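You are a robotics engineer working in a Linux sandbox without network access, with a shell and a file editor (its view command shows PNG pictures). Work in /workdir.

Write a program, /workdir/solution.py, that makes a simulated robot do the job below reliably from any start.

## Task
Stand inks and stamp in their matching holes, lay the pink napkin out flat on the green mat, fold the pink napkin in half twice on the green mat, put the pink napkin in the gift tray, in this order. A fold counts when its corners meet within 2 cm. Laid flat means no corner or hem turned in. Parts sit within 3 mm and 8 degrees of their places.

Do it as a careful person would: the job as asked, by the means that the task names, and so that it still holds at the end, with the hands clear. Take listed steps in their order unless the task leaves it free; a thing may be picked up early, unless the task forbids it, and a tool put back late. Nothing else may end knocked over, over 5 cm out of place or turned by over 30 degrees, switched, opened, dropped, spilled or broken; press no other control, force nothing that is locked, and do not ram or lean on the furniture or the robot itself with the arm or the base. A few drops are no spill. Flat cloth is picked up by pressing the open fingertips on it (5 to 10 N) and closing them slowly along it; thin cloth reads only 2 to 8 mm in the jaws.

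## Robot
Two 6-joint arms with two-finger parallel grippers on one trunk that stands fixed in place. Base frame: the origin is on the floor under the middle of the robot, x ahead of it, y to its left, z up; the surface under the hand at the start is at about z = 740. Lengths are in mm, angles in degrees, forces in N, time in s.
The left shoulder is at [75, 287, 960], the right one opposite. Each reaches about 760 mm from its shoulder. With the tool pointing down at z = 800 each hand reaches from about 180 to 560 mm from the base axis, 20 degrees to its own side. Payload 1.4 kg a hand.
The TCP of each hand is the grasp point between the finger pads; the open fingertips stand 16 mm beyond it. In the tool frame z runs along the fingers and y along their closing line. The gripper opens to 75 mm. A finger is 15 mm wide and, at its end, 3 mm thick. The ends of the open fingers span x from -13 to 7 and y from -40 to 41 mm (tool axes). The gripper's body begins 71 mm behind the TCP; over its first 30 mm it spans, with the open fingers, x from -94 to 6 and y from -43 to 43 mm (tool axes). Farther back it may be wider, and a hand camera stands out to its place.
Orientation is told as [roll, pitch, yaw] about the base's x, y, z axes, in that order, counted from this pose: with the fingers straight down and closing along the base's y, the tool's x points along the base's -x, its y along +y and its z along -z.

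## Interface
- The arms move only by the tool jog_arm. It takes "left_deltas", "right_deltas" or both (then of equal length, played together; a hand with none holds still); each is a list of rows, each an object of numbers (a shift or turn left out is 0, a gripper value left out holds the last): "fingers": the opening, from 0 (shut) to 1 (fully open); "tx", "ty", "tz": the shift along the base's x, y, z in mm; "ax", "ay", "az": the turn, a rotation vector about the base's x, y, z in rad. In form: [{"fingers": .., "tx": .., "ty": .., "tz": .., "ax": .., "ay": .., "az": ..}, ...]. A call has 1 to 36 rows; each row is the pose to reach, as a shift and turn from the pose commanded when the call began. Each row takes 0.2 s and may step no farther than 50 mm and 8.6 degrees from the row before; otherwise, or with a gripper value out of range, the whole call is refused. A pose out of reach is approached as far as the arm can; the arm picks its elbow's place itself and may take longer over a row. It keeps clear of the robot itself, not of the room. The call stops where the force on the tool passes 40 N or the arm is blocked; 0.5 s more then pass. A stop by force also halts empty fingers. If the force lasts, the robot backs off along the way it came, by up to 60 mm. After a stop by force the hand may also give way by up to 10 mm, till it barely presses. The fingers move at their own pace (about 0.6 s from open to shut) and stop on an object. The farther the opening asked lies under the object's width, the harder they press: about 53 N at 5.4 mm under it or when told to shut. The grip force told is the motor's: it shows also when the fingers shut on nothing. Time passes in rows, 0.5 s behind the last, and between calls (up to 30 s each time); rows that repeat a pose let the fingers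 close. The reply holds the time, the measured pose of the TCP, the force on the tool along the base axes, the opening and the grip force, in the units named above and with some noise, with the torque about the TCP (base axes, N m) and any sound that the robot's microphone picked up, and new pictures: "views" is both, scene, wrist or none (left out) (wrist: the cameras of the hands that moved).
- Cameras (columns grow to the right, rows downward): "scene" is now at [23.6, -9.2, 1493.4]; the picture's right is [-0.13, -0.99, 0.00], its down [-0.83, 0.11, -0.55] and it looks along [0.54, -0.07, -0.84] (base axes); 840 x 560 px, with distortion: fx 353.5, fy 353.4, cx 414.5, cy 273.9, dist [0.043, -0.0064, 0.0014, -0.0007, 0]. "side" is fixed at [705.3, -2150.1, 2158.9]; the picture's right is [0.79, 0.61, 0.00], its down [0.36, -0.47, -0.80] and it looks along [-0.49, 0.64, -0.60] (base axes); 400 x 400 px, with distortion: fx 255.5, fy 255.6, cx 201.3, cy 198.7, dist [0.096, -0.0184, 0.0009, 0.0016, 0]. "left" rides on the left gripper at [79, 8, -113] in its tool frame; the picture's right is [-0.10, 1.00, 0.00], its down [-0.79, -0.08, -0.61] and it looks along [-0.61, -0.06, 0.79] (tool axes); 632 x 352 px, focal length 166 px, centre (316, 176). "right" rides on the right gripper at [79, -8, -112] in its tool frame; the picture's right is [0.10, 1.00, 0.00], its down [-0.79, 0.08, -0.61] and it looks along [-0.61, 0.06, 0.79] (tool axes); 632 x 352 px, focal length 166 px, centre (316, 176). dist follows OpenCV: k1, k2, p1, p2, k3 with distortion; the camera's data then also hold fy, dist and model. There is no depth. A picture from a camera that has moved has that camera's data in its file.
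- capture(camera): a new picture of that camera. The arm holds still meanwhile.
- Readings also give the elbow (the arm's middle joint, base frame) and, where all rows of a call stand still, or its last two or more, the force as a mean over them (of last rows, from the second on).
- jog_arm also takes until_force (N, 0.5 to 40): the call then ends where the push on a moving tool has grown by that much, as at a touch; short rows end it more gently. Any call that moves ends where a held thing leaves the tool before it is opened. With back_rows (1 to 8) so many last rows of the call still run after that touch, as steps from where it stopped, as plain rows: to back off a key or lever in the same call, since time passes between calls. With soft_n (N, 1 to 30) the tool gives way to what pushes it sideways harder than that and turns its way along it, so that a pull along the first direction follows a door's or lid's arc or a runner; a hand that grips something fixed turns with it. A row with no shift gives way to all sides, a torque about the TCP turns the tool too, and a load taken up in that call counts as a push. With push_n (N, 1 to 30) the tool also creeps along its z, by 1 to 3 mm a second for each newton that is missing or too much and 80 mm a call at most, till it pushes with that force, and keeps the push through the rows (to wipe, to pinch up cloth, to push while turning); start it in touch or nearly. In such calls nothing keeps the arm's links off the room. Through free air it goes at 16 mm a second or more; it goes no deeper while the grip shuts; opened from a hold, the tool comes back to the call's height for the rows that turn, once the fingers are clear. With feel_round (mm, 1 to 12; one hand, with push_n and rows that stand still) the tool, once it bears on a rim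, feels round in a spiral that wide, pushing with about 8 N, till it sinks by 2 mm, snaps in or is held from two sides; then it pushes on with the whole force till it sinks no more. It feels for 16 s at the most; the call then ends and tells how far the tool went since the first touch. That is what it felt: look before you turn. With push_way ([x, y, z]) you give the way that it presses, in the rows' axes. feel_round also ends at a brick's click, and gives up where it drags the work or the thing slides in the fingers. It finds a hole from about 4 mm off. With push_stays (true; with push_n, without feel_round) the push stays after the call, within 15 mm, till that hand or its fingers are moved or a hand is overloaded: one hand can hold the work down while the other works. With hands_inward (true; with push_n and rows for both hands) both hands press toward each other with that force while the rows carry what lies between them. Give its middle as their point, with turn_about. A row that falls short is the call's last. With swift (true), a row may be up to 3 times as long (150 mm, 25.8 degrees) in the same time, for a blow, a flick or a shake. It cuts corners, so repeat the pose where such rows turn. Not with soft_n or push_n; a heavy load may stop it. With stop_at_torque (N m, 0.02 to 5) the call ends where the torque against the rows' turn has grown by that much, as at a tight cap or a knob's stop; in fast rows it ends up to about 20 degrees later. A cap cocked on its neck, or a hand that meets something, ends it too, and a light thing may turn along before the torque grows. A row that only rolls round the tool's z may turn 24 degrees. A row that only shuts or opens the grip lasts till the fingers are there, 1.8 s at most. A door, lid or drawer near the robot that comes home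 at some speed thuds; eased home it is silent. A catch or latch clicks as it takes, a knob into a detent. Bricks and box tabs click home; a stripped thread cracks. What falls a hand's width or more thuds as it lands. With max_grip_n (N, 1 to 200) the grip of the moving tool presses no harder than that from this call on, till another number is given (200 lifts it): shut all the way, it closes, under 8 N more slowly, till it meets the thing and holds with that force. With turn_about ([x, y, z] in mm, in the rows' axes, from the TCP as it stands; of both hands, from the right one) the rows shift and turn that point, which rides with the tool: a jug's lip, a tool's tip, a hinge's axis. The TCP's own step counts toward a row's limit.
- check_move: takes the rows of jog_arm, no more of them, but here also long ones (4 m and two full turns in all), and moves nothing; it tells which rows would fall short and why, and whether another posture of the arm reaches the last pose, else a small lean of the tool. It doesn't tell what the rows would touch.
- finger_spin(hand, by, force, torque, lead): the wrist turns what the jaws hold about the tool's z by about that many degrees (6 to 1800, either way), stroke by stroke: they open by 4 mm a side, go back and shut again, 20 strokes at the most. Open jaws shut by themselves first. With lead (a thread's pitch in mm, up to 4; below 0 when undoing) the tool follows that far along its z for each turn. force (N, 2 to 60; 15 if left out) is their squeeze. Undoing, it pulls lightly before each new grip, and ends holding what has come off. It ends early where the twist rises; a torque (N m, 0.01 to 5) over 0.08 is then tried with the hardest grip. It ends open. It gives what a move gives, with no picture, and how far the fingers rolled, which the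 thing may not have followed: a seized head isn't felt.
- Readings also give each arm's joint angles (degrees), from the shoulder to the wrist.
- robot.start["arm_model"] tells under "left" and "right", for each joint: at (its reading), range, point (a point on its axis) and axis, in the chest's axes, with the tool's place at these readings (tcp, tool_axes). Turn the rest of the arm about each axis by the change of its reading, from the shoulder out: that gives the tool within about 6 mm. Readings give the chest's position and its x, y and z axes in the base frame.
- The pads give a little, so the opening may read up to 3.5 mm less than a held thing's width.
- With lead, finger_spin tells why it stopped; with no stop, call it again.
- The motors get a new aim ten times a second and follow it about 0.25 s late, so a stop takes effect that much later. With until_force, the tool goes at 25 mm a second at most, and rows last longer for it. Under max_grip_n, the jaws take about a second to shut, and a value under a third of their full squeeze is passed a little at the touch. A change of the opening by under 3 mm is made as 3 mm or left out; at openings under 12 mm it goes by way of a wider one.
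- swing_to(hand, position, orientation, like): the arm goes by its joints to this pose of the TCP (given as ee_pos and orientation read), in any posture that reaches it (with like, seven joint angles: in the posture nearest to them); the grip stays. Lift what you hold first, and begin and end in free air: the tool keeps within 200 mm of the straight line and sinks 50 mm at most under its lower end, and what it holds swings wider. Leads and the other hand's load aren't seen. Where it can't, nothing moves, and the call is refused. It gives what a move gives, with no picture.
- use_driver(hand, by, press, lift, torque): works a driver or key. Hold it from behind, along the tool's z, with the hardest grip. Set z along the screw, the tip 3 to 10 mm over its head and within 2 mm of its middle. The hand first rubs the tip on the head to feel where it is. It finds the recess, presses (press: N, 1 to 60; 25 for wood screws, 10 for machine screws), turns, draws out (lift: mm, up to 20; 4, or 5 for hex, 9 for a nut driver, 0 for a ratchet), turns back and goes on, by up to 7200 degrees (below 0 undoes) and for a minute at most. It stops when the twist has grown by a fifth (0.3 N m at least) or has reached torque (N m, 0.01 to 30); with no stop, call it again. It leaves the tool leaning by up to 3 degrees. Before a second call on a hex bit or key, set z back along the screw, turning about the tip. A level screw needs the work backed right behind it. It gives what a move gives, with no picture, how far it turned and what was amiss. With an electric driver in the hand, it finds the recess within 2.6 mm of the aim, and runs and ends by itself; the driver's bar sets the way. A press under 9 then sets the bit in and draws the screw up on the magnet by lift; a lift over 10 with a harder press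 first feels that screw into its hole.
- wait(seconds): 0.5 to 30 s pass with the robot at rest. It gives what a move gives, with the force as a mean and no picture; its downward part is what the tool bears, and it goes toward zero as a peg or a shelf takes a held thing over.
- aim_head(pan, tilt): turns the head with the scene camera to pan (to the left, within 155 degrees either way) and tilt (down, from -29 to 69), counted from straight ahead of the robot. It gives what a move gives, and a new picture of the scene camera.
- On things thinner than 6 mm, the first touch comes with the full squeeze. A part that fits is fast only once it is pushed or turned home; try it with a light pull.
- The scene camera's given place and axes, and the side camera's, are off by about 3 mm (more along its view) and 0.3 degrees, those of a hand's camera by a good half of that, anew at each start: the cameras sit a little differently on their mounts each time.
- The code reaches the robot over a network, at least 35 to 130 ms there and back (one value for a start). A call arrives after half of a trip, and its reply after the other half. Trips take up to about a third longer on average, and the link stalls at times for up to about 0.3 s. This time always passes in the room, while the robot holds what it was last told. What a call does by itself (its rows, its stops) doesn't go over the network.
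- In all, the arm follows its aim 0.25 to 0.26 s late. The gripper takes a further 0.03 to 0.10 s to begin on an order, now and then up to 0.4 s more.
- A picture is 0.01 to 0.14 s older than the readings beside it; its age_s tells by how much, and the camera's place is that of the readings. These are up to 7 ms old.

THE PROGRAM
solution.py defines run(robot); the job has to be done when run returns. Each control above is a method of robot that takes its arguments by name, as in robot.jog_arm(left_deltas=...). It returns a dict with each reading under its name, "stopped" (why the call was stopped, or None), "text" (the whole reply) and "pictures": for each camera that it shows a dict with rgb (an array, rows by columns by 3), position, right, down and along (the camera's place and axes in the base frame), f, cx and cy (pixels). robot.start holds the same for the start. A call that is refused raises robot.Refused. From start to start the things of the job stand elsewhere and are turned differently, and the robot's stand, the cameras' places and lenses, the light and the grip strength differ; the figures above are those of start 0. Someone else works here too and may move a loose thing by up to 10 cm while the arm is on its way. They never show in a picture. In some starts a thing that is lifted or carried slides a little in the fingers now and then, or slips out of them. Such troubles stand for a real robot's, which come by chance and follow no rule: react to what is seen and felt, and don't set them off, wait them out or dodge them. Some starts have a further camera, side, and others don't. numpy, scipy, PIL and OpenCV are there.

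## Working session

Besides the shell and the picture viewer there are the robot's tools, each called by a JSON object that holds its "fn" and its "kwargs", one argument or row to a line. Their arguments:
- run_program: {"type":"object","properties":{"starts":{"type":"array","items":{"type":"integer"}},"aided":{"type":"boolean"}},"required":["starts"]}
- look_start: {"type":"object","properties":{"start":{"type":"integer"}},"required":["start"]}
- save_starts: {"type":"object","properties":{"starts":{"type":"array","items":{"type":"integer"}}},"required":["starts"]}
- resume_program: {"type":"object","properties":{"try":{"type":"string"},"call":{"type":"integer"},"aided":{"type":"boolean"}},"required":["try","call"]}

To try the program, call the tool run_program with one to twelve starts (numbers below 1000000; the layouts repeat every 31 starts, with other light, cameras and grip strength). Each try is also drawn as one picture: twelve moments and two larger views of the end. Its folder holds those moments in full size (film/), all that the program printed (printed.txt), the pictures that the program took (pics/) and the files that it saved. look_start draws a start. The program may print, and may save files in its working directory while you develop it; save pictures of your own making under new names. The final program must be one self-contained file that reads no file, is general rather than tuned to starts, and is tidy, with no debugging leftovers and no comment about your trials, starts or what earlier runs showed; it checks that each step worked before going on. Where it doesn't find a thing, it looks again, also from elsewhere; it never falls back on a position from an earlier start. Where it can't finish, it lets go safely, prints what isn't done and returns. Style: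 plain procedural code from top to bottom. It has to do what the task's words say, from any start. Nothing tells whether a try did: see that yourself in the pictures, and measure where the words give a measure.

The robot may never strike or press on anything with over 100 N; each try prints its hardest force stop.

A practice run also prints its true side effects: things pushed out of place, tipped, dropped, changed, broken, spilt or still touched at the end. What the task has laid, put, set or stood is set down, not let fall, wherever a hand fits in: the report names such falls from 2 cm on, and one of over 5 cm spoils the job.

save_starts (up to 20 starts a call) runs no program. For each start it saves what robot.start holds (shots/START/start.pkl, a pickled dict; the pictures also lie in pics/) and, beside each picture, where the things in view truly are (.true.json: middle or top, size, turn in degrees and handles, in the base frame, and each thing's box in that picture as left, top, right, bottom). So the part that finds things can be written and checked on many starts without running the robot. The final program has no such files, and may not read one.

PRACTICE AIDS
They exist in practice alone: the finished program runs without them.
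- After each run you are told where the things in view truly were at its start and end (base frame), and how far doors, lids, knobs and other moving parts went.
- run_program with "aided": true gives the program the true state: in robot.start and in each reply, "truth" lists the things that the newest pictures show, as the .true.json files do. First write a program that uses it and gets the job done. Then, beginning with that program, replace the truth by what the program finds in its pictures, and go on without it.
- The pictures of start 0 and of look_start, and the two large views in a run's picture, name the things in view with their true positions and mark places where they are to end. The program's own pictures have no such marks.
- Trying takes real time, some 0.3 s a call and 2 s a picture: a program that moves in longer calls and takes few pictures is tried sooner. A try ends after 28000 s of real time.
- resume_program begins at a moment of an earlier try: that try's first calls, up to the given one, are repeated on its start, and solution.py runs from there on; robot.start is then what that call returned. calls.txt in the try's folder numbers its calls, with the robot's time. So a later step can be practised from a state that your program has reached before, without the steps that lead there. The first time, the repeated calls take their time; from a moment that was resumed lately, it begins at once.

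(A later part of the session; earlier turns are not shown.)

```bash
cd /workdir; ls dev; wc -l dev/p*.py; cat dev/p1_base.py
```

```text
an1.py
an2.py
an2b.py
an3.py
an4.py
build.py
exp1.py
exp10.py
exp11.py
exp12.py
exp13.py
exp14.py
exp15.py
exp16.py
exp17.py
exp18.py
exp19.py
exp2.py
exp20.py
exp21.py
exp3.py
exp4.py
exp5.py
exp6.py
exp7.py
exp8.py
exp9.py
explib.py
explib_old.py
fit_003_start1.pkl
fit_003_start13.pkl
harness.py
kin.py
kin0.py
lib.py
matfit.py
mock.py
p1_base.py
p2_see.py
p3_parts.py
p4_cloth.py
p5_fold.py
pk.py
rect.py
t1.py
t10.py
t11.py
t12.py
t13.py
t14.py
t15.py
t16.py
t17.py
t18.py
t19.py
t2.py
t3.py
t4.py
t5.py
t6.py
t7.py
t8.py
t9.py
tv.py
  588 dev/p1_base.py
  166 dev/p2_see.py
  404 dev/p3_parts.py
  487 dev/p4_cloth.py
   70 dev/p5_fold.py
   18 dev/pk.py
 1733 total
"""Stands the inks and the stamp in the gift tray, lays the napkin flat, folds it twice and puts it in the tray.

Lengths are in mm and angles in radians unless a name or a comment says degrees.  A pose is (position, rotation
matrix).  S is the dict that holds the robot, its last reply and all that has been measured so far.
"""
import itertools

import cv2
import numpy as np
from scipy.ndimage import gaussian_filter1d, map_coordinates, maximum_filter1d
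from scipy.optimize import least_squares
from scipy.spatial.transform import Rotation

# ---------------------------------------------------------------- the arms

SIDES = {'left': 1, 'right': -1}
DOWN = np.diag([-1.0, 1.0, -1.0])
UP = np.array([0.0, 0.0, 1.0])
JOINT_POINTS = np.array([[60, 0, 919], [80, 0, 960], [80, 0, 1224], [325, 0, 1284], [325, 0, 1210], [325, 0, 1210.0]])
JOINT_AXES = np.array([[0, 0, 1], [0, 1, 0], [0, 1, 0], [0, 1, 0], [1, 0, 0], [0, 0, 1.0]])
HOME_TCP = np.array([281, 0, 1043.7])
JOINT_LOW = np.radians([-140, -80, -68, -172, -80, -112])
JOINT_HIGH = np.radians([140, 110, 80, -5, 80, 112])
BACKLASH = np.radians([0.17, 0.05, 0.02, 0.02, 0.12, 0.07])
STIFFNESS = np.array([80, 80, 80, 10, 10, 10.0])
JOINT_LAG = np.array([0, 0, 0, 0.45, 0.45, 0.45])
TIP = 16.0


def rot(vector):
    return cv2.Rodrigues(np.asarray(vector, float))[0]


def rotvec(R):
    return Rotation.from_matrix(R).as_rotvec()


def unit(v):
    return np.asarray(v, float) / (np.linalg.norm(v, axis=-1, keepdims=True) + 1e-12)


def heading(v):
    return np.degrees(np.arctan2(v[1], v[0]))


def toward(degrees):
    return np.array([np.cos(np.radians(degrees)), np.sin(np.radians(degrees))])


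def wrap(degrees, period=360):
    return (degrees + period / 2) % period - period / 2


def at(xy, z):
    return np.array([xy[0], xy[1], z], float)


def grid(*ranges):
    return np.array(list(itertools.product(*ranges)), float)


def tool(yaw=0.0, lean=0.0, roll=0.0):
    """Fingers down, the hand facing yaw, the fingers leaning ahead by lean and to the left by roll (degrees)."""
    yaw, lean, roll = np.radians([yaw, lean, roll])
    return rot([0, 0, yaw]) @ rot([roll, 0, 0]) @ rot([0, -lean, 0]) @ DOWN


def arm_base(side):
    return np.array([60.0, 300.0 * SIDES[side]])


def forward(side, q):
    R, t = np.eye(3), np.array([0.0, 300.0 * SIDES[side], 0.0])
    for point, axis, angle in zip(JOINT_POINTS, JOINT_AXES, q):
        turn = rot(axis * angle)
        t, R = R @ (point - turn @ point) + t, R @ turn
    return R @ HOME_TCP + t, R @ DOWN


def inverse(side, p, R):
    """Joint angles for a pose; the arm is taken as stretched where the pose is too far."""
    wrist = p + R @ [-44, 0, -166.3] - at(arm_base(side), 960)
    pan = np.arctan2(wrist[1], wrist[0])
    M = rot([0, 0, -pan]) @ R @ DOWN
    pitch, tilt, spin = np.arctan2(M[0, 2], M[2, 2]), -np.arcsin(np.clip(M[1, 2], -1, 1)), np.arctan2(M[1, 0], M[1, 1])
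    r, z = np.hypot(wrist[0], wrist[1]) - 20 + 74 * np.sin(pitch), wrist[2] + 74 * np.cos(pitch)
    upper, fore, span = 264.0, np.hypot(245, 60), np.hypot(r, z)
    shoulder = np.arctan2(r, z) - np.arccos(np.clip((upper ** 2 + span ** 2 - fore ** 2) / (2 * upper * span), -1, 1))
    slope = np.arctan2(r - upper * np.sin(shoulder), z - upper * np.cos(shoulder)) - np.arctan2(245, 60)
    return np.array([pan, shoulder, slope - shoulder, pitch - slope, tilt, spin])


def read_pose(reply, side):
    R = Rotation.from_euler('xyz', reply[side + '_orientation'], degrees=True).as_matrix() @ DOWN
    return np.array(reply[side + '_ee_pos'], float), R


def true_pose(side, model, q):
    """Where the tool is at these joint readings; model holds joint offsets (degrees), base shift, camera errors."""
    p, R = forward(side, q + np.radians(model[:6]))
    return p + model[6:9], R


def joints_for(S, side, p, R):
    model = S['model'][side]
    return inverse(side, p - model[6:9], R) - np.radians(model[:6])


def margin(S, side, p, R):
    """Degrees that the joints have left to their limits at a pose; below 0 it is out of reach."""
    q = joints_for(S, side, p, R)
    return np.degrees(min((q - JOINT_LOW).min(), (JOINT_HIGH - q).min()))


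def joints_read(S, side):
    return inverse(side, *read_pose(S['reply'], side))


def joints_now(S, side):
    q = joints_read(S, side)
    return q - BACKLASH * np.tanh((S['command'][side] - q) / 0.003)


def hand(S, side):
    return true_pose(side, S['model'][side], joints_now(S, side))


def friction(q):
    """By how much each joint's command has to lead it before it moves."""
    reach = 264 * np.sin(q[1]) + 130
    return np.radians([0.25, 0.35 + 0.0042 * max(reach, 60), 1.0, 0.7, 0.85, 0.75])


# ---------------------------------------------------------------- moving

class Trouble(Exception):
    """The job cannot be carried on."""


def send(S, plans, fingers=None, **options):
    """Plays rows of commanded joint angles, one list for each side, and keeps track of the command."""
    count = len(next(iter(plans.values())))
    for first in range(0, count, 36):
        rows = {}
        for side, plan in plans.items():
            p0, R0 = forward(side, S['command'][side])
            rows[side + '_deltas'] = []
            for k in range(first, min(first + 36, count)):
                p, R = forward(side, plan[k])
                row = dict(zip(('tx', 'ty', 'tz', 'ax', 'ay', 'az'), map(float, np.r_[p - p0, rotvec(R @ R0.T)])))
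                if fingers and side in fingers:
                    openings = np.atleast_1d(fingers[side])
                    row['fingers'] = float(np.clip(openings[min(k, len(openings) - 1)] / 75, 0, 1))
                rows[side + '_deltas'].append(row)
        if first + 36 < count:
            S['reply'] = S['robot'].jog_arm(**rows, **dict(options, views='none'))
        else:
            S['reply'] = S['robot'].jog_arm(**rows, **dict({'views': 'none'}, **options))
        for side, plan in plans.items():
            S['command'][side] = plan[min(first + 36, count) - 1]
        if S['reply']['stopped']:
            print('stopped:', S['reply']['stopped'])
            for side in plans:
                S['command'][side] = joints_read(S, side)
                S['aim'][side] = hand(S, side)
            return False
        if 'out of reach' in S['reply']['text']:
            for side in plans:
                start_afresh(S, side)
            return False
    return True


def start_afresh(S, side):
    """Makes the command known again, after the robot has changed it by itself, by swinging to where the hand is."""
    reply = S['reply']
    S['command'][side] = joints_read(S, side)
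    try:
        S['reply'] = S['robot'].swing_to(hand=side, position=list(reply[side + '_ee_pos']), like=list(reply[side + '_joint angles']),
                                         orientation=list(reply[side + '_orientation']))
    except S['robot'].Refused as refusal:
        print('refused:', refusal)
    S['aim'][side] = hand(S, side)


def between(a, b, share):
    return a[0] + (b[0] - a[0]) * share, rot(rotvec(b[1] @ a[1].T) * share) @ a[1]


def move(S, paths, step=38.0, turn=6.5, hold=0, fingers=None, **options):
    """Leads the hands through lists of true poses, with the joints' friction allowed for.  False if stopped."""
    paths = {side: [S['aim'][side]] + (path if isinstance(path, list) else [path]) for side, path in paths.items()}
    poses = {side: [] for side in paths}
    for k in range(len(next(iter(paths.values()))) - 1):
        need = max(max(np.linalg.norm(path[k + 1][0] - path[k][0]) / step,
                       np.degrees(np.linalg.norm(rotvec(path[k + 1][1] @ path[k][1].T))) / turn) for path in paths.values())
        count = max(1, int(np.ceil(need - 1e-6)))
        for side, path in paths.items():
            poses[side] += [between(path[k], path[k + 1], (i + 1) / count) for i in range(count)]
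    plans = {}
    for side, path in paths.items():
        last = joints_read(S, side)
        lead = S['command'][side] - last
        plans[side] = []
        angles = [np.clip(joints_for(S, side, *pose), JOINT_LOW, JOINT_HIGH) for pose in poses[side]]
        for q, after in zip(angles, angles[1:] + angles[-1:]):
            limit = friction(q)
            lead = np.clip(lead + np.clip(5 * (q - last), -0.7 * limit, 0.7 * limit), -limit, limit)
            plans[side].append(q + lead + JOINT_LAG * (after - q))
            last = q
        plans[side] += plans[side][-1:] * hold
        S['aim'][side] = path[-1]
    return send(S, in_small_steps(S, plans), fingers, **options)


def in_small_steps(S, plans):
    """Splits any row that is longer than the robot accepts."""
    result = {side: [] for side in plans}
    last = dict(S['command'])
    for k in range(len(next(iter(plans.values())))):
        count = 1
        for side, plan in plans.items():
            (p0, R0), (p1, R1) = forward(side, last[side]), forward(side, plan[k])
            need = max(np.linalg.norm(p1 - p0) / 48.5, np.degrees(np.linalg.norm(rotvec(R1 @ R0.T))) / 8.3)
            count = max(count, int(np.ceil(need * 1.2)) if need > 1 else 1)
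        for side, plan in plans.items():
            result[side] += [last[side] + (plan[k] - last[side]) * (i + 1) / count for i in range(count)]
            last[side] = plan[k]
    return result


def miss(S, side):
    """How far the fingertips are from where they are meant to be."""
    (p, R), (p_aim, R_aim) = hand(S, side), S['aim'][side]
    return p + TIP * R[:, 2] - p_aim - TIP * R_aim[:, 2]


def settle(S, sides, within=1.5, tries=4):
    """Works off what friction has left between the hands and their aims, the slant of the closing line included."""
    for _ in range(tries):
        plans = {}
        for side in sides:
            slant = np.degrees(hand(S, side)[1][2, 1] - S['aim'][side][1][2, 1])
            if max(np.linalg.norm(miss(S, side)), 4 * abs(slant)) > within:
                goal, q = joints_for(S, side, *S['aim'][side]), joints_read(S, side)
                error = goal - joints_now(S, side)
                way, lead = np.sign(error), S['command'][side] - q
                wanted = q + error + way * np.clip(way * lead, 0.65 * friction(q), friction(q) + np.radians(1.5))
                plans[side] = [np.where(np.abs(error) > np.radians(0.08), wanted, S['command'][side])] * 2
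        if not plans or not send(S, in_small_steps(S, plans)):
            break


def tips_at(point, R):
    """The pose that puts the fingertips at a point."""
    return np.asarray(point, float) - TIP * R[:, 2], R


def reaching(S, side, point, yaw=None, lean=10, spare=10, roll=0):
    """Yaw and lean, as near to the wished ones as reach allows, for the fingertips at a point; None if too far."""
    bearing = heading(point[:2] - arm_base(side))
    yaw = bearing if yaw is None else bearing + wrap(yaw - bearing)
    options = [(extra + 45 * share * abs(yaw - bearing) / 30, yaw + share * (bearing - yaw), lean + extra)
               for share in np.linspace(0, 1, 6) for extra in range(0, 90 - int(lean), 3)]
    for _, turned, leaned in sorted(options):
        if margin(S, side, *tips_at(point, tool(turned, leaned, roll))) > spare:
            return turned, leaned
    return None


def grip(S, openings, rows=3, **options):
    """Moves the fingers to these openings (mm) with the arms at rest."""
    return send(S, {side: [S['command'][side]] * rows for side in openings}, openings, **options)


def width(S, side):
    return S['reply'][side + '_width']


def parked(side):
    return np.array([270.0, 300.0 if side == 'left' else -400.0, 1130.0]), tool(0 if side == 'left' else -25, 35)


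def park(S, sides=tuple(SIDES), **options):
    return move(S, {side: parked(side) for side in sides}, step=44, **options)


# ---------------------------------------------------------------- cameras

def camera_axes(pic):
    u, _, v = np.linalg.svd(np.array([pic['right'], pic['down'], pic['along']], float).T)
    return u @ v


def placed(pic, p, R):
    return dict(pic, position=np.asarray(p, float), right=R[:, 0], down=R[:, 1], along=R[:, 2])


def nudged(pic, x):
    return placed(pic, pic['position'] + x[:3], rot(np.radians(x[3:6])) @ camera_axes(pic))


def project(pic, points):
    c = (np.asarray(points, float) - pic['position']) @ np.array([pic['right'], pic['down'], pic['along']], float).T
    depth = np.maximum(c[..., 2], 1e-3)
    x, y = c[..., 0] / depth, c[..., 1] / depth
    if 'dist' in pic:
        k1, k2, p1, p2, k3 = pic['dist']
        r2 = np.minimum(x * x + y * y, 3.0)
        k = 1 + r2 * (k1 + r2 * (k2 + r2 * k3))
        x, y = x * k + 2 * p1 * x * y + p2 * (r2 + 2 * x * x), y * k + p1 * (r2 + 2 * y * y) + 2 * p2 * x * y
    return np.stack([x * pic['f'] + pic['cx'], y * pic.get('fy', pic['f']) + pic['cy']], -1)


def rays(pic, pixels):
    K = np.array([[pic['f'], 0, pic['cx']], [0, pic.get('fy', pic['f']), pic['cy']], [0, 0, 1]])
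    flat = np.asarray(pixels, float).reshape(-1, 1, 2)
    flat = cv2.undistortPoints(flat, K, np.array(pic.get('dist', np.zeros(5)), float)).reshape(-1, 2)
    return np.c_[flat, np.ones(len(flat))] @ camera_axes(pic).T


def on_plane(pic, pixels, z):
    d = rays(pic, pixels)
    return pic['position'] + d * ((z - pic['position'][2]) / np.minimum(d[:, 2], -1e-3))[:, None]


def in_picture(pic, pixels, border=2):
    height, breadth = pic['rgb'].shape[:2]
    return ((pixels >= border) & (pixels <= [breadth - 1 - border, height - 1 - border])).all(-1)


def sample(image, pixels):
    """The image's values at any array of pixel positions."""
    flat = np.asarray(pixels, float).reshape(-1, 2)
    layers = image[..., None] if image.ndim == 2 else image
    values = np.stack([map_coordinates(layers[..., c], flat.T[::-1], output=np.float32, order=1, mode='nearest')
                       for c in range(layers.shape[2])], -1)
    return values.reshape(np.shape(pixels)[:-1] + image.shape[2:])


def mounted(pic, mount, side, model, q):
    """A hand camera's picture with the place that the arm's model gives it."""
    p, R = true_pose(side, model, q)
    return placed(pic, p + R @ (mount[0] + model[9:12]), R @ rot(np.radians(model[12:15])) @ mount[1])


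def hand_picture(S, side):
    """A new picture of a hand's camera, placed where that camera truly is."""
    S['reply'] = S['robot'].jog_arm(**{side + '_deltas': [{}]}, views='wrist')
    pic = S['reply']['pictures'][side]
    p, R = read_pose(S['reply'], side)
    S['mount'][side] = R.T @ (np.array(pic['position'], float) - p), R.T @ camera_axes(pic)
    return dict(mounted(pic, S['mount'][side], side, S['model'][side], joints_now(S, side)), side=side,
                white=S['white'].get(side))


def head_picture(S):
    pic = S['robot'].capture(camera='scene')['pictures']['scene']
    return nudged(dict(pic, position=np.array(pic['position'], float), white=S['white'].get('head')), S['head error'])


# ---------------------------------------------------------------- the mat, and calibrating on its grid

TABLE_Z = 740.0
MAT_Z = 742.0
MAT_SIZE = np.array([380.0, 420.0])
GRID_SHARE = 0.9434


def to_frame(frame, points):
    """Points in a flat frame (x, y, turn)."""
    c, s = np.cos(frame[2]), np.sin(frame[2])
    return (np.asarray(points, float)[..., :2] - frame[:2]) @ np.array([[c, -s], [s, c]])


def from_frame(frame, points, z):
    c, s = np.cos(frame[2]), np.sin(frame[2])
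    xy = np.asarray(points, float) @ np.array([[c, s], [-s, c]]) + frame[:2]
    return np.concatenate([xy, np.broadcast_to(z, xy.shape[:-1])[..., None]], -1)


def smooth(pic, sigma=1.0):
    return cv2.GaussianBlur(pic['rgb'].astype(np.float32), (0, 0), sigma)


def square(size):
    return np.ones((size, size), np.uint8)


def mat_mask(pic):
    red, green, blue = np.moveaxis(smooth(pic), -1, 0)
    mask = (((green - red) / (green + red + 20) > 0.09) & (green > 0.95 * blue)).astype(np.uint8)
    mask = cv2.morphologyEx(cv2.morphologyEx(mask, cv2.MORPH_CLOSE, square(5)), cv2.MORPH_OPEN, square(5))
    count, labels, stats, _ = cv2.connectedComponentsWithStats(mask)
    if count < 2:
        return mask
    return np.isin(labels, 1 + np.flatnonzero(stats[1:, 4] > 0.1 * stats[1:, 4].max())).astype(np.uint8)


def mat_rim(pic, mask):
    """Pixels where the mat borders on the bare table."""
    outlines = cv2.findContours(mask, cv2.RETR_EXTERNAL, cv2.CHAIN_APPROX_NONE)[0]
    if not outlines:
        return np.zeros((0, 2))
    rim = np.vstack([outline[:, 0] for outline in outlines]).astype(float)
    rim = rim[in_picture(pic, rim, 5)][::2]
    soft = cv2.GaussianBlur(mask.astype(np.float32), (0, 0), 2)
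    inward = sample(np.dstack([cv2.Sobel(soft, -1, 1, 0), cv2.Sobel(soft, -1, 0, 1)]), rim)
    inward /= np.linalg.norm(inward, axis=1)[:, None] + 1e-6
    image = smooth(pic)
    greenness = (image[..., 1] - image[..., 0]) / (image[..., 1] + image[..., 0] + 20)
    sharp = sample(greenness, rim + 2.5 * inward) - sample(greenness, rim - 2.5 * inward) > 0.12
    red, green, blue = sample(image, rim - 4 * inward).T
    bare = (green > 0.95 * np.median(image[..., 1][mask > 0])) & (red + blue < 2.14 * green) & (blue > 0.64 * red)
    return rim[sharp & bare]


def off_rim(mat, points):
    return (np.abs(to_frame(mat, points)) - MAT_SIZE / 2).max(-1)


def softened(errors, scale):
    return np.sign(errors) * scale * np.sqrt(np.log1p((errors / scale) ** 2))


def grid_marks(pic, mat, mask, reach):
    """Points of the mat's grid lines, the pixels where those lines show, and the lines' normals in the picture."""
    lines = np.linspace(-0.5, 0.5, 17) * GRID_SHARE
    middles = (lines[1:] + lines[:-1]) / 2
    a, b = [v.ravel() for v in np.meshgrid(lines, np.r_[middles - 0.01, middles + 0.01])]
    marks, across = np.r_[np.c_[a, b], np.c_[b, a]] * MAT_SIZE, np.repeat(np.eye(2), len(a), 0)
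    offsets = np.arange(-11, 11.01, 0.5)
    scans = project(pic, from_frame(mat, marks[:, None] + across[:, None] * offsets[:, None], MAT_Z))
    along = project(pic, from_frame(mat, marks + across[:, ::-1], MAT_Z)) - scans[:, 22]
    normals = along[:, ::-1] * [-1, 1] / (np.linalg.norm(along, axis=1)[:, None] + 1e-9)
    usable = in_picture(pic, scans).all(1) & (np.abs(((scans[:, 24] - scans[:, 22]) * normals).sum(1)) > 0.25)
    marks, scans, normals = marks[usable], scans[usable], normals[usable]
    light = smooth(pic, 0.7)[..., :2].sum(2)
    profiles = map_coordinates(light - cv2.GaussianBlur(light, (0, 0), 1.8), [scans[..., 1], scans[..., 0]], order=3)
    n, i = np.arange(len(marks)), np.argmax(np.where(np.abs(offsets) <= reach, profiles, -99), 1).clip(1, 43)
    before, peak, after = profiles[n, i - 1], profiles[n, i], profiles[n, i + 1]
    shift = np.clip(0.5 * (before - after) / np.minimum(before - 2 * peak + after, -1e-6), -1, 1)
    found = scans[n, i] + shift[:, None] * (scans[n, i + 1] - scans[n, i - 1]) / 2
    good = (peak > 2.5) & (peak >= before) & (peak >= after) & (sample(cv2.erode(mask, square(5)), found) > 0.5)
    return marks[good], found[good], normals[good]


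def find_mat(pic):
    """The mat's frame and the head camera's small error, or None."""
    mask = mat_mask(pic)
    rim_pixels = mat_rim(pic, mask)
    if len(rim_pixels) < 60:
        return None
    rim = on_plane(pic, rim_pixels, MAT_Z)
    inside = on_plane(pic, np.argwhere(mask)[::7, ::-1], MAT_Z)[:, :2].astype(np.float32)
    middle, _, turn = cv2.minAreaRect(inside)
    best = None
    for quarter in (0, 90):
        mat = np.r_[middle, np.radians(wrap(turn + quarter, 180))]
        for scale in (10, 2):
            mat = least_squares(lambda m: softened(off_rim(m, rim), scale), mat, x_scale=[1, 1, 0.01]).x
        x = np.r_[np.zeros(6), mat]
        for reach, scale in ((10, 2), (6, 0.6), (3, 0.3)):
            marks, found, normals = grid_marks(nudged(pic, x), x[6:], mask, reach)
            fit = least_squares(lambda v: np.r_[softened(((project(nudged(pic, v), from_frame(v[6:], marks, MAT_Z))
                                                           - found) * normals).sum(1), scale),
                                                v[:6] / [3, 3, 4, 0.3, 0.3, 0.3] * 0.4], x, x_scale='jac')
            x = fit.x
        score = np.sum(np.abs(fit.fun[:-6]) < 0.35)
        on_rim = np.mean(np.abs(off_rim(x[6:], on_plane(nudged(pic, x), rim_pixels, MAT_Z))) < 8)
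        if score > max(150, 0.7 * len(marks)) and on_rim > 0.75 and (best is None or score > best[0]):
            best = score, x[6:], x[:6]
    return best and best[1:]


def place_by_mat(pic, mat, rough):
    """The picture with its camera placed by the mat's grid, or None.  rough: the rim is matched first."""
    mask = mat_mask(pic)
    rim = mat_rim(pic, mask)
    if rough:
        rim = rim[np.abs(off_rim(mat, on_plane(pic, rim, MAT_Z))) < 80] if len(rim) else rim
        if len(rim) < 40:
            return None
        weight = 250 / np.linalg.norm(on_plane(pic, rim, MAT_Z) - pic['position'], axis=1)
        x = np.zeros(6)
        for scale in (20, 6, 2):
            x = least_squares(lambda v: np.r_[0.3 * softened(off_rim(mat, on_plane(nudged(pic, v), rim, MAT_Z)) * weight,
                                                             scale), v / [4, 4, 4, 2.5, 2.5, 2.5]], x).x
        pic = nudged(pic, x)
    for reach, scale in ((10, 2), (8, 1), (5, 0.4), (3, 0.3))[0 if rough else 2:]:
        marks, found, normals = grid_marks(pic, mat, mask, reach)
        if len(marks) < 150:
            return None
        points = from_frame(mat, marks, MAT_Z)
        fit = least_squares(lambda v: np.r_[((project(nudged(pic, v), points) - found) * normals).sum(1), v * 0.03],
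                            np.zeros(6), loss='cauchy', f_scale=scale)
        pic = nudged(pic, fit.x)
    if np.mean(np.abs(fit.fun[:-6]) < 0.5) < 0.85:
        return None
    if rough and np.mean(np.abs(off_rim(mat, on_plane(pic, rim, MAT_Z))) > 12) > 0.15:
        return None
    return pic


def table_white(pic, mat):
    """The colour in which this camera shows the white table round the mat."""
    points = from_frame(mat, grid(np.arange(-220, 300, 15), np.arange(-400, 400, 15)), TABLE_Z)
    pixels = project(pic, points[off_rim(mat, points) > 15])
    colours = sample(smooth(pic), pixels[in_picture(pic, pixels)])
    colours = colours[(colours.min(1) > 0.62 * colours.max(1)) & (colours.max(1) < 252)]
    if len(colours) < 10:
        return np.full(3, 200, np.float32)
    return np.median(colours[colours[:, 1] > 0.7 * np.percentile(colours[:, 1], 80)], 0)


def learn_from(S, side, pic, rough=False):
    """Improves the arm's model by a hand picture that shows the mat.  False if the grid was not found."""
    seen = place_by_mat(pic, S['mat'], rough)
    if seen is None:
        return False
    S['sightings'][side].append((joints_now(S, side), seen['position'], camera_axes(seen)))
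    mount = S['mount'][side]

    def errors(model):
        parts = [model / np.r_[0.6, 1, 1.2, 3, 3, 3, 12, 12, 8, 1.5, 1.5, 2.5, 0.25, 0.25, 0.25] * 0.6]
        for q, position, axes in S['sightings'][side][-24:]:
            guess = mounted({}, mount, side, model, q)
            turn = rotvec(camera_axes(guess) @ axes.T)
            shift = guess['position'] - position + np.cross(turn, -axes @ mount[1].T @ mount[0])
            parts.append(softened(np.r_[shift, 5 * np.degrees(turn)], 8 if rough else 2))
        return np.concatenate(parts)

    goal = joints_for(S, side, *S['aim'][side])
    S['model'][side] = least_squares(errors, S['model'][side]).x
    S['aim'][side] = true_pose(side, S['model'][side], goal)
    return True


def calibrate(S, side):
    """Shows the mat to a hand's camera from several sides and fits the arm's model to it."""
    sign, whites = SIDES[side], []
    views = [(20, 70, 930, 0, 5, 0), (110, 0, 900, 45, 28, 0), (30, -60, 880, -15, 15, 0), (-40, 40, 850, -55, 0, 8),
             (-60, 130, 840, 20, 0, -10), (120, 130, 850, -30, 30, 0), (0, 0, 960, 0, 10, 0), (50, 100, 900, 30, 15, 0)]
    for count, (ahead, aside, z, turn, lean, roll) in enumerate(views):
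        if count >= 6 and len(S['sightings'][side]) >= 5:
            break
        p = np.array([S['mat'][0] + ahead, np.clip(S['mat'][1] + sign * aside, -150, 150), z])
        p[1] = sign * max(sign * p[1], -70)
        bearing = heading(p[:2] - arm_base(side))
        for extra in range(0, 40, 4):
            R = tool(bearing, lean + extra, sign * roll) @ rot([0, 0, np.radians(sign * turn + bearing / 2)])
            if margin(S, side, p, R) > 8:
                break
            p[:2] -= 8 * toward(bearing)
        move(S, {side: (p, R)}, step=44, hold=1, fingers={side: 75})
        pic = hand_picture(S, side)
        learn_from(S, side, pic, rough=True)
        whites.append(table_white(pic, S['mat']))
    S['white'][side] = np.median(whites, 0)
    if len(S['sightings'][side]) < 3:
        raise Trouble(f'the {side} hand camera does not find the grid of the mat')


def begin(robot):
    S = {'robot': robot, 'reply': robot.start, 'head error': np.zeros(6), 'mount': {}, 'white': {}, 'dice': np.random.default_rng(0),
         'model': {side: np.zeros(15) for side in SIDES}, 'sightings': {side: [] for side in SIDES}}
    S['command'] = {side: joints_read(S, side) for side in SIDES}
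    S['aim'] = {side: hand(S, side) for side in SIDES}
    return S


def get_ready(S):
    """Clears the head's view, finds the mat and calibrates both arms on it."""
    park(S)
    for pan, tilt in ((0, 58), (0, 52), (10, 60), (-10, 60)):
        S['reply'] = S['robot'].aim_head(pan=pan, tilt=tilt)
        pic = S['reply']['pictures']['scene']
        found = find_mat(dict(pic, position=np.array(pic['position'], float)))
        if found:
            break
    else:
        raise Trouble('the green mat is not in view')
    S['mat'], S['head error'] = found
    S['white']['head'] = table_white(pic, S['mat'])
    for side in SIDES:
        calibrate(S, side)
        park(S, [side])
```

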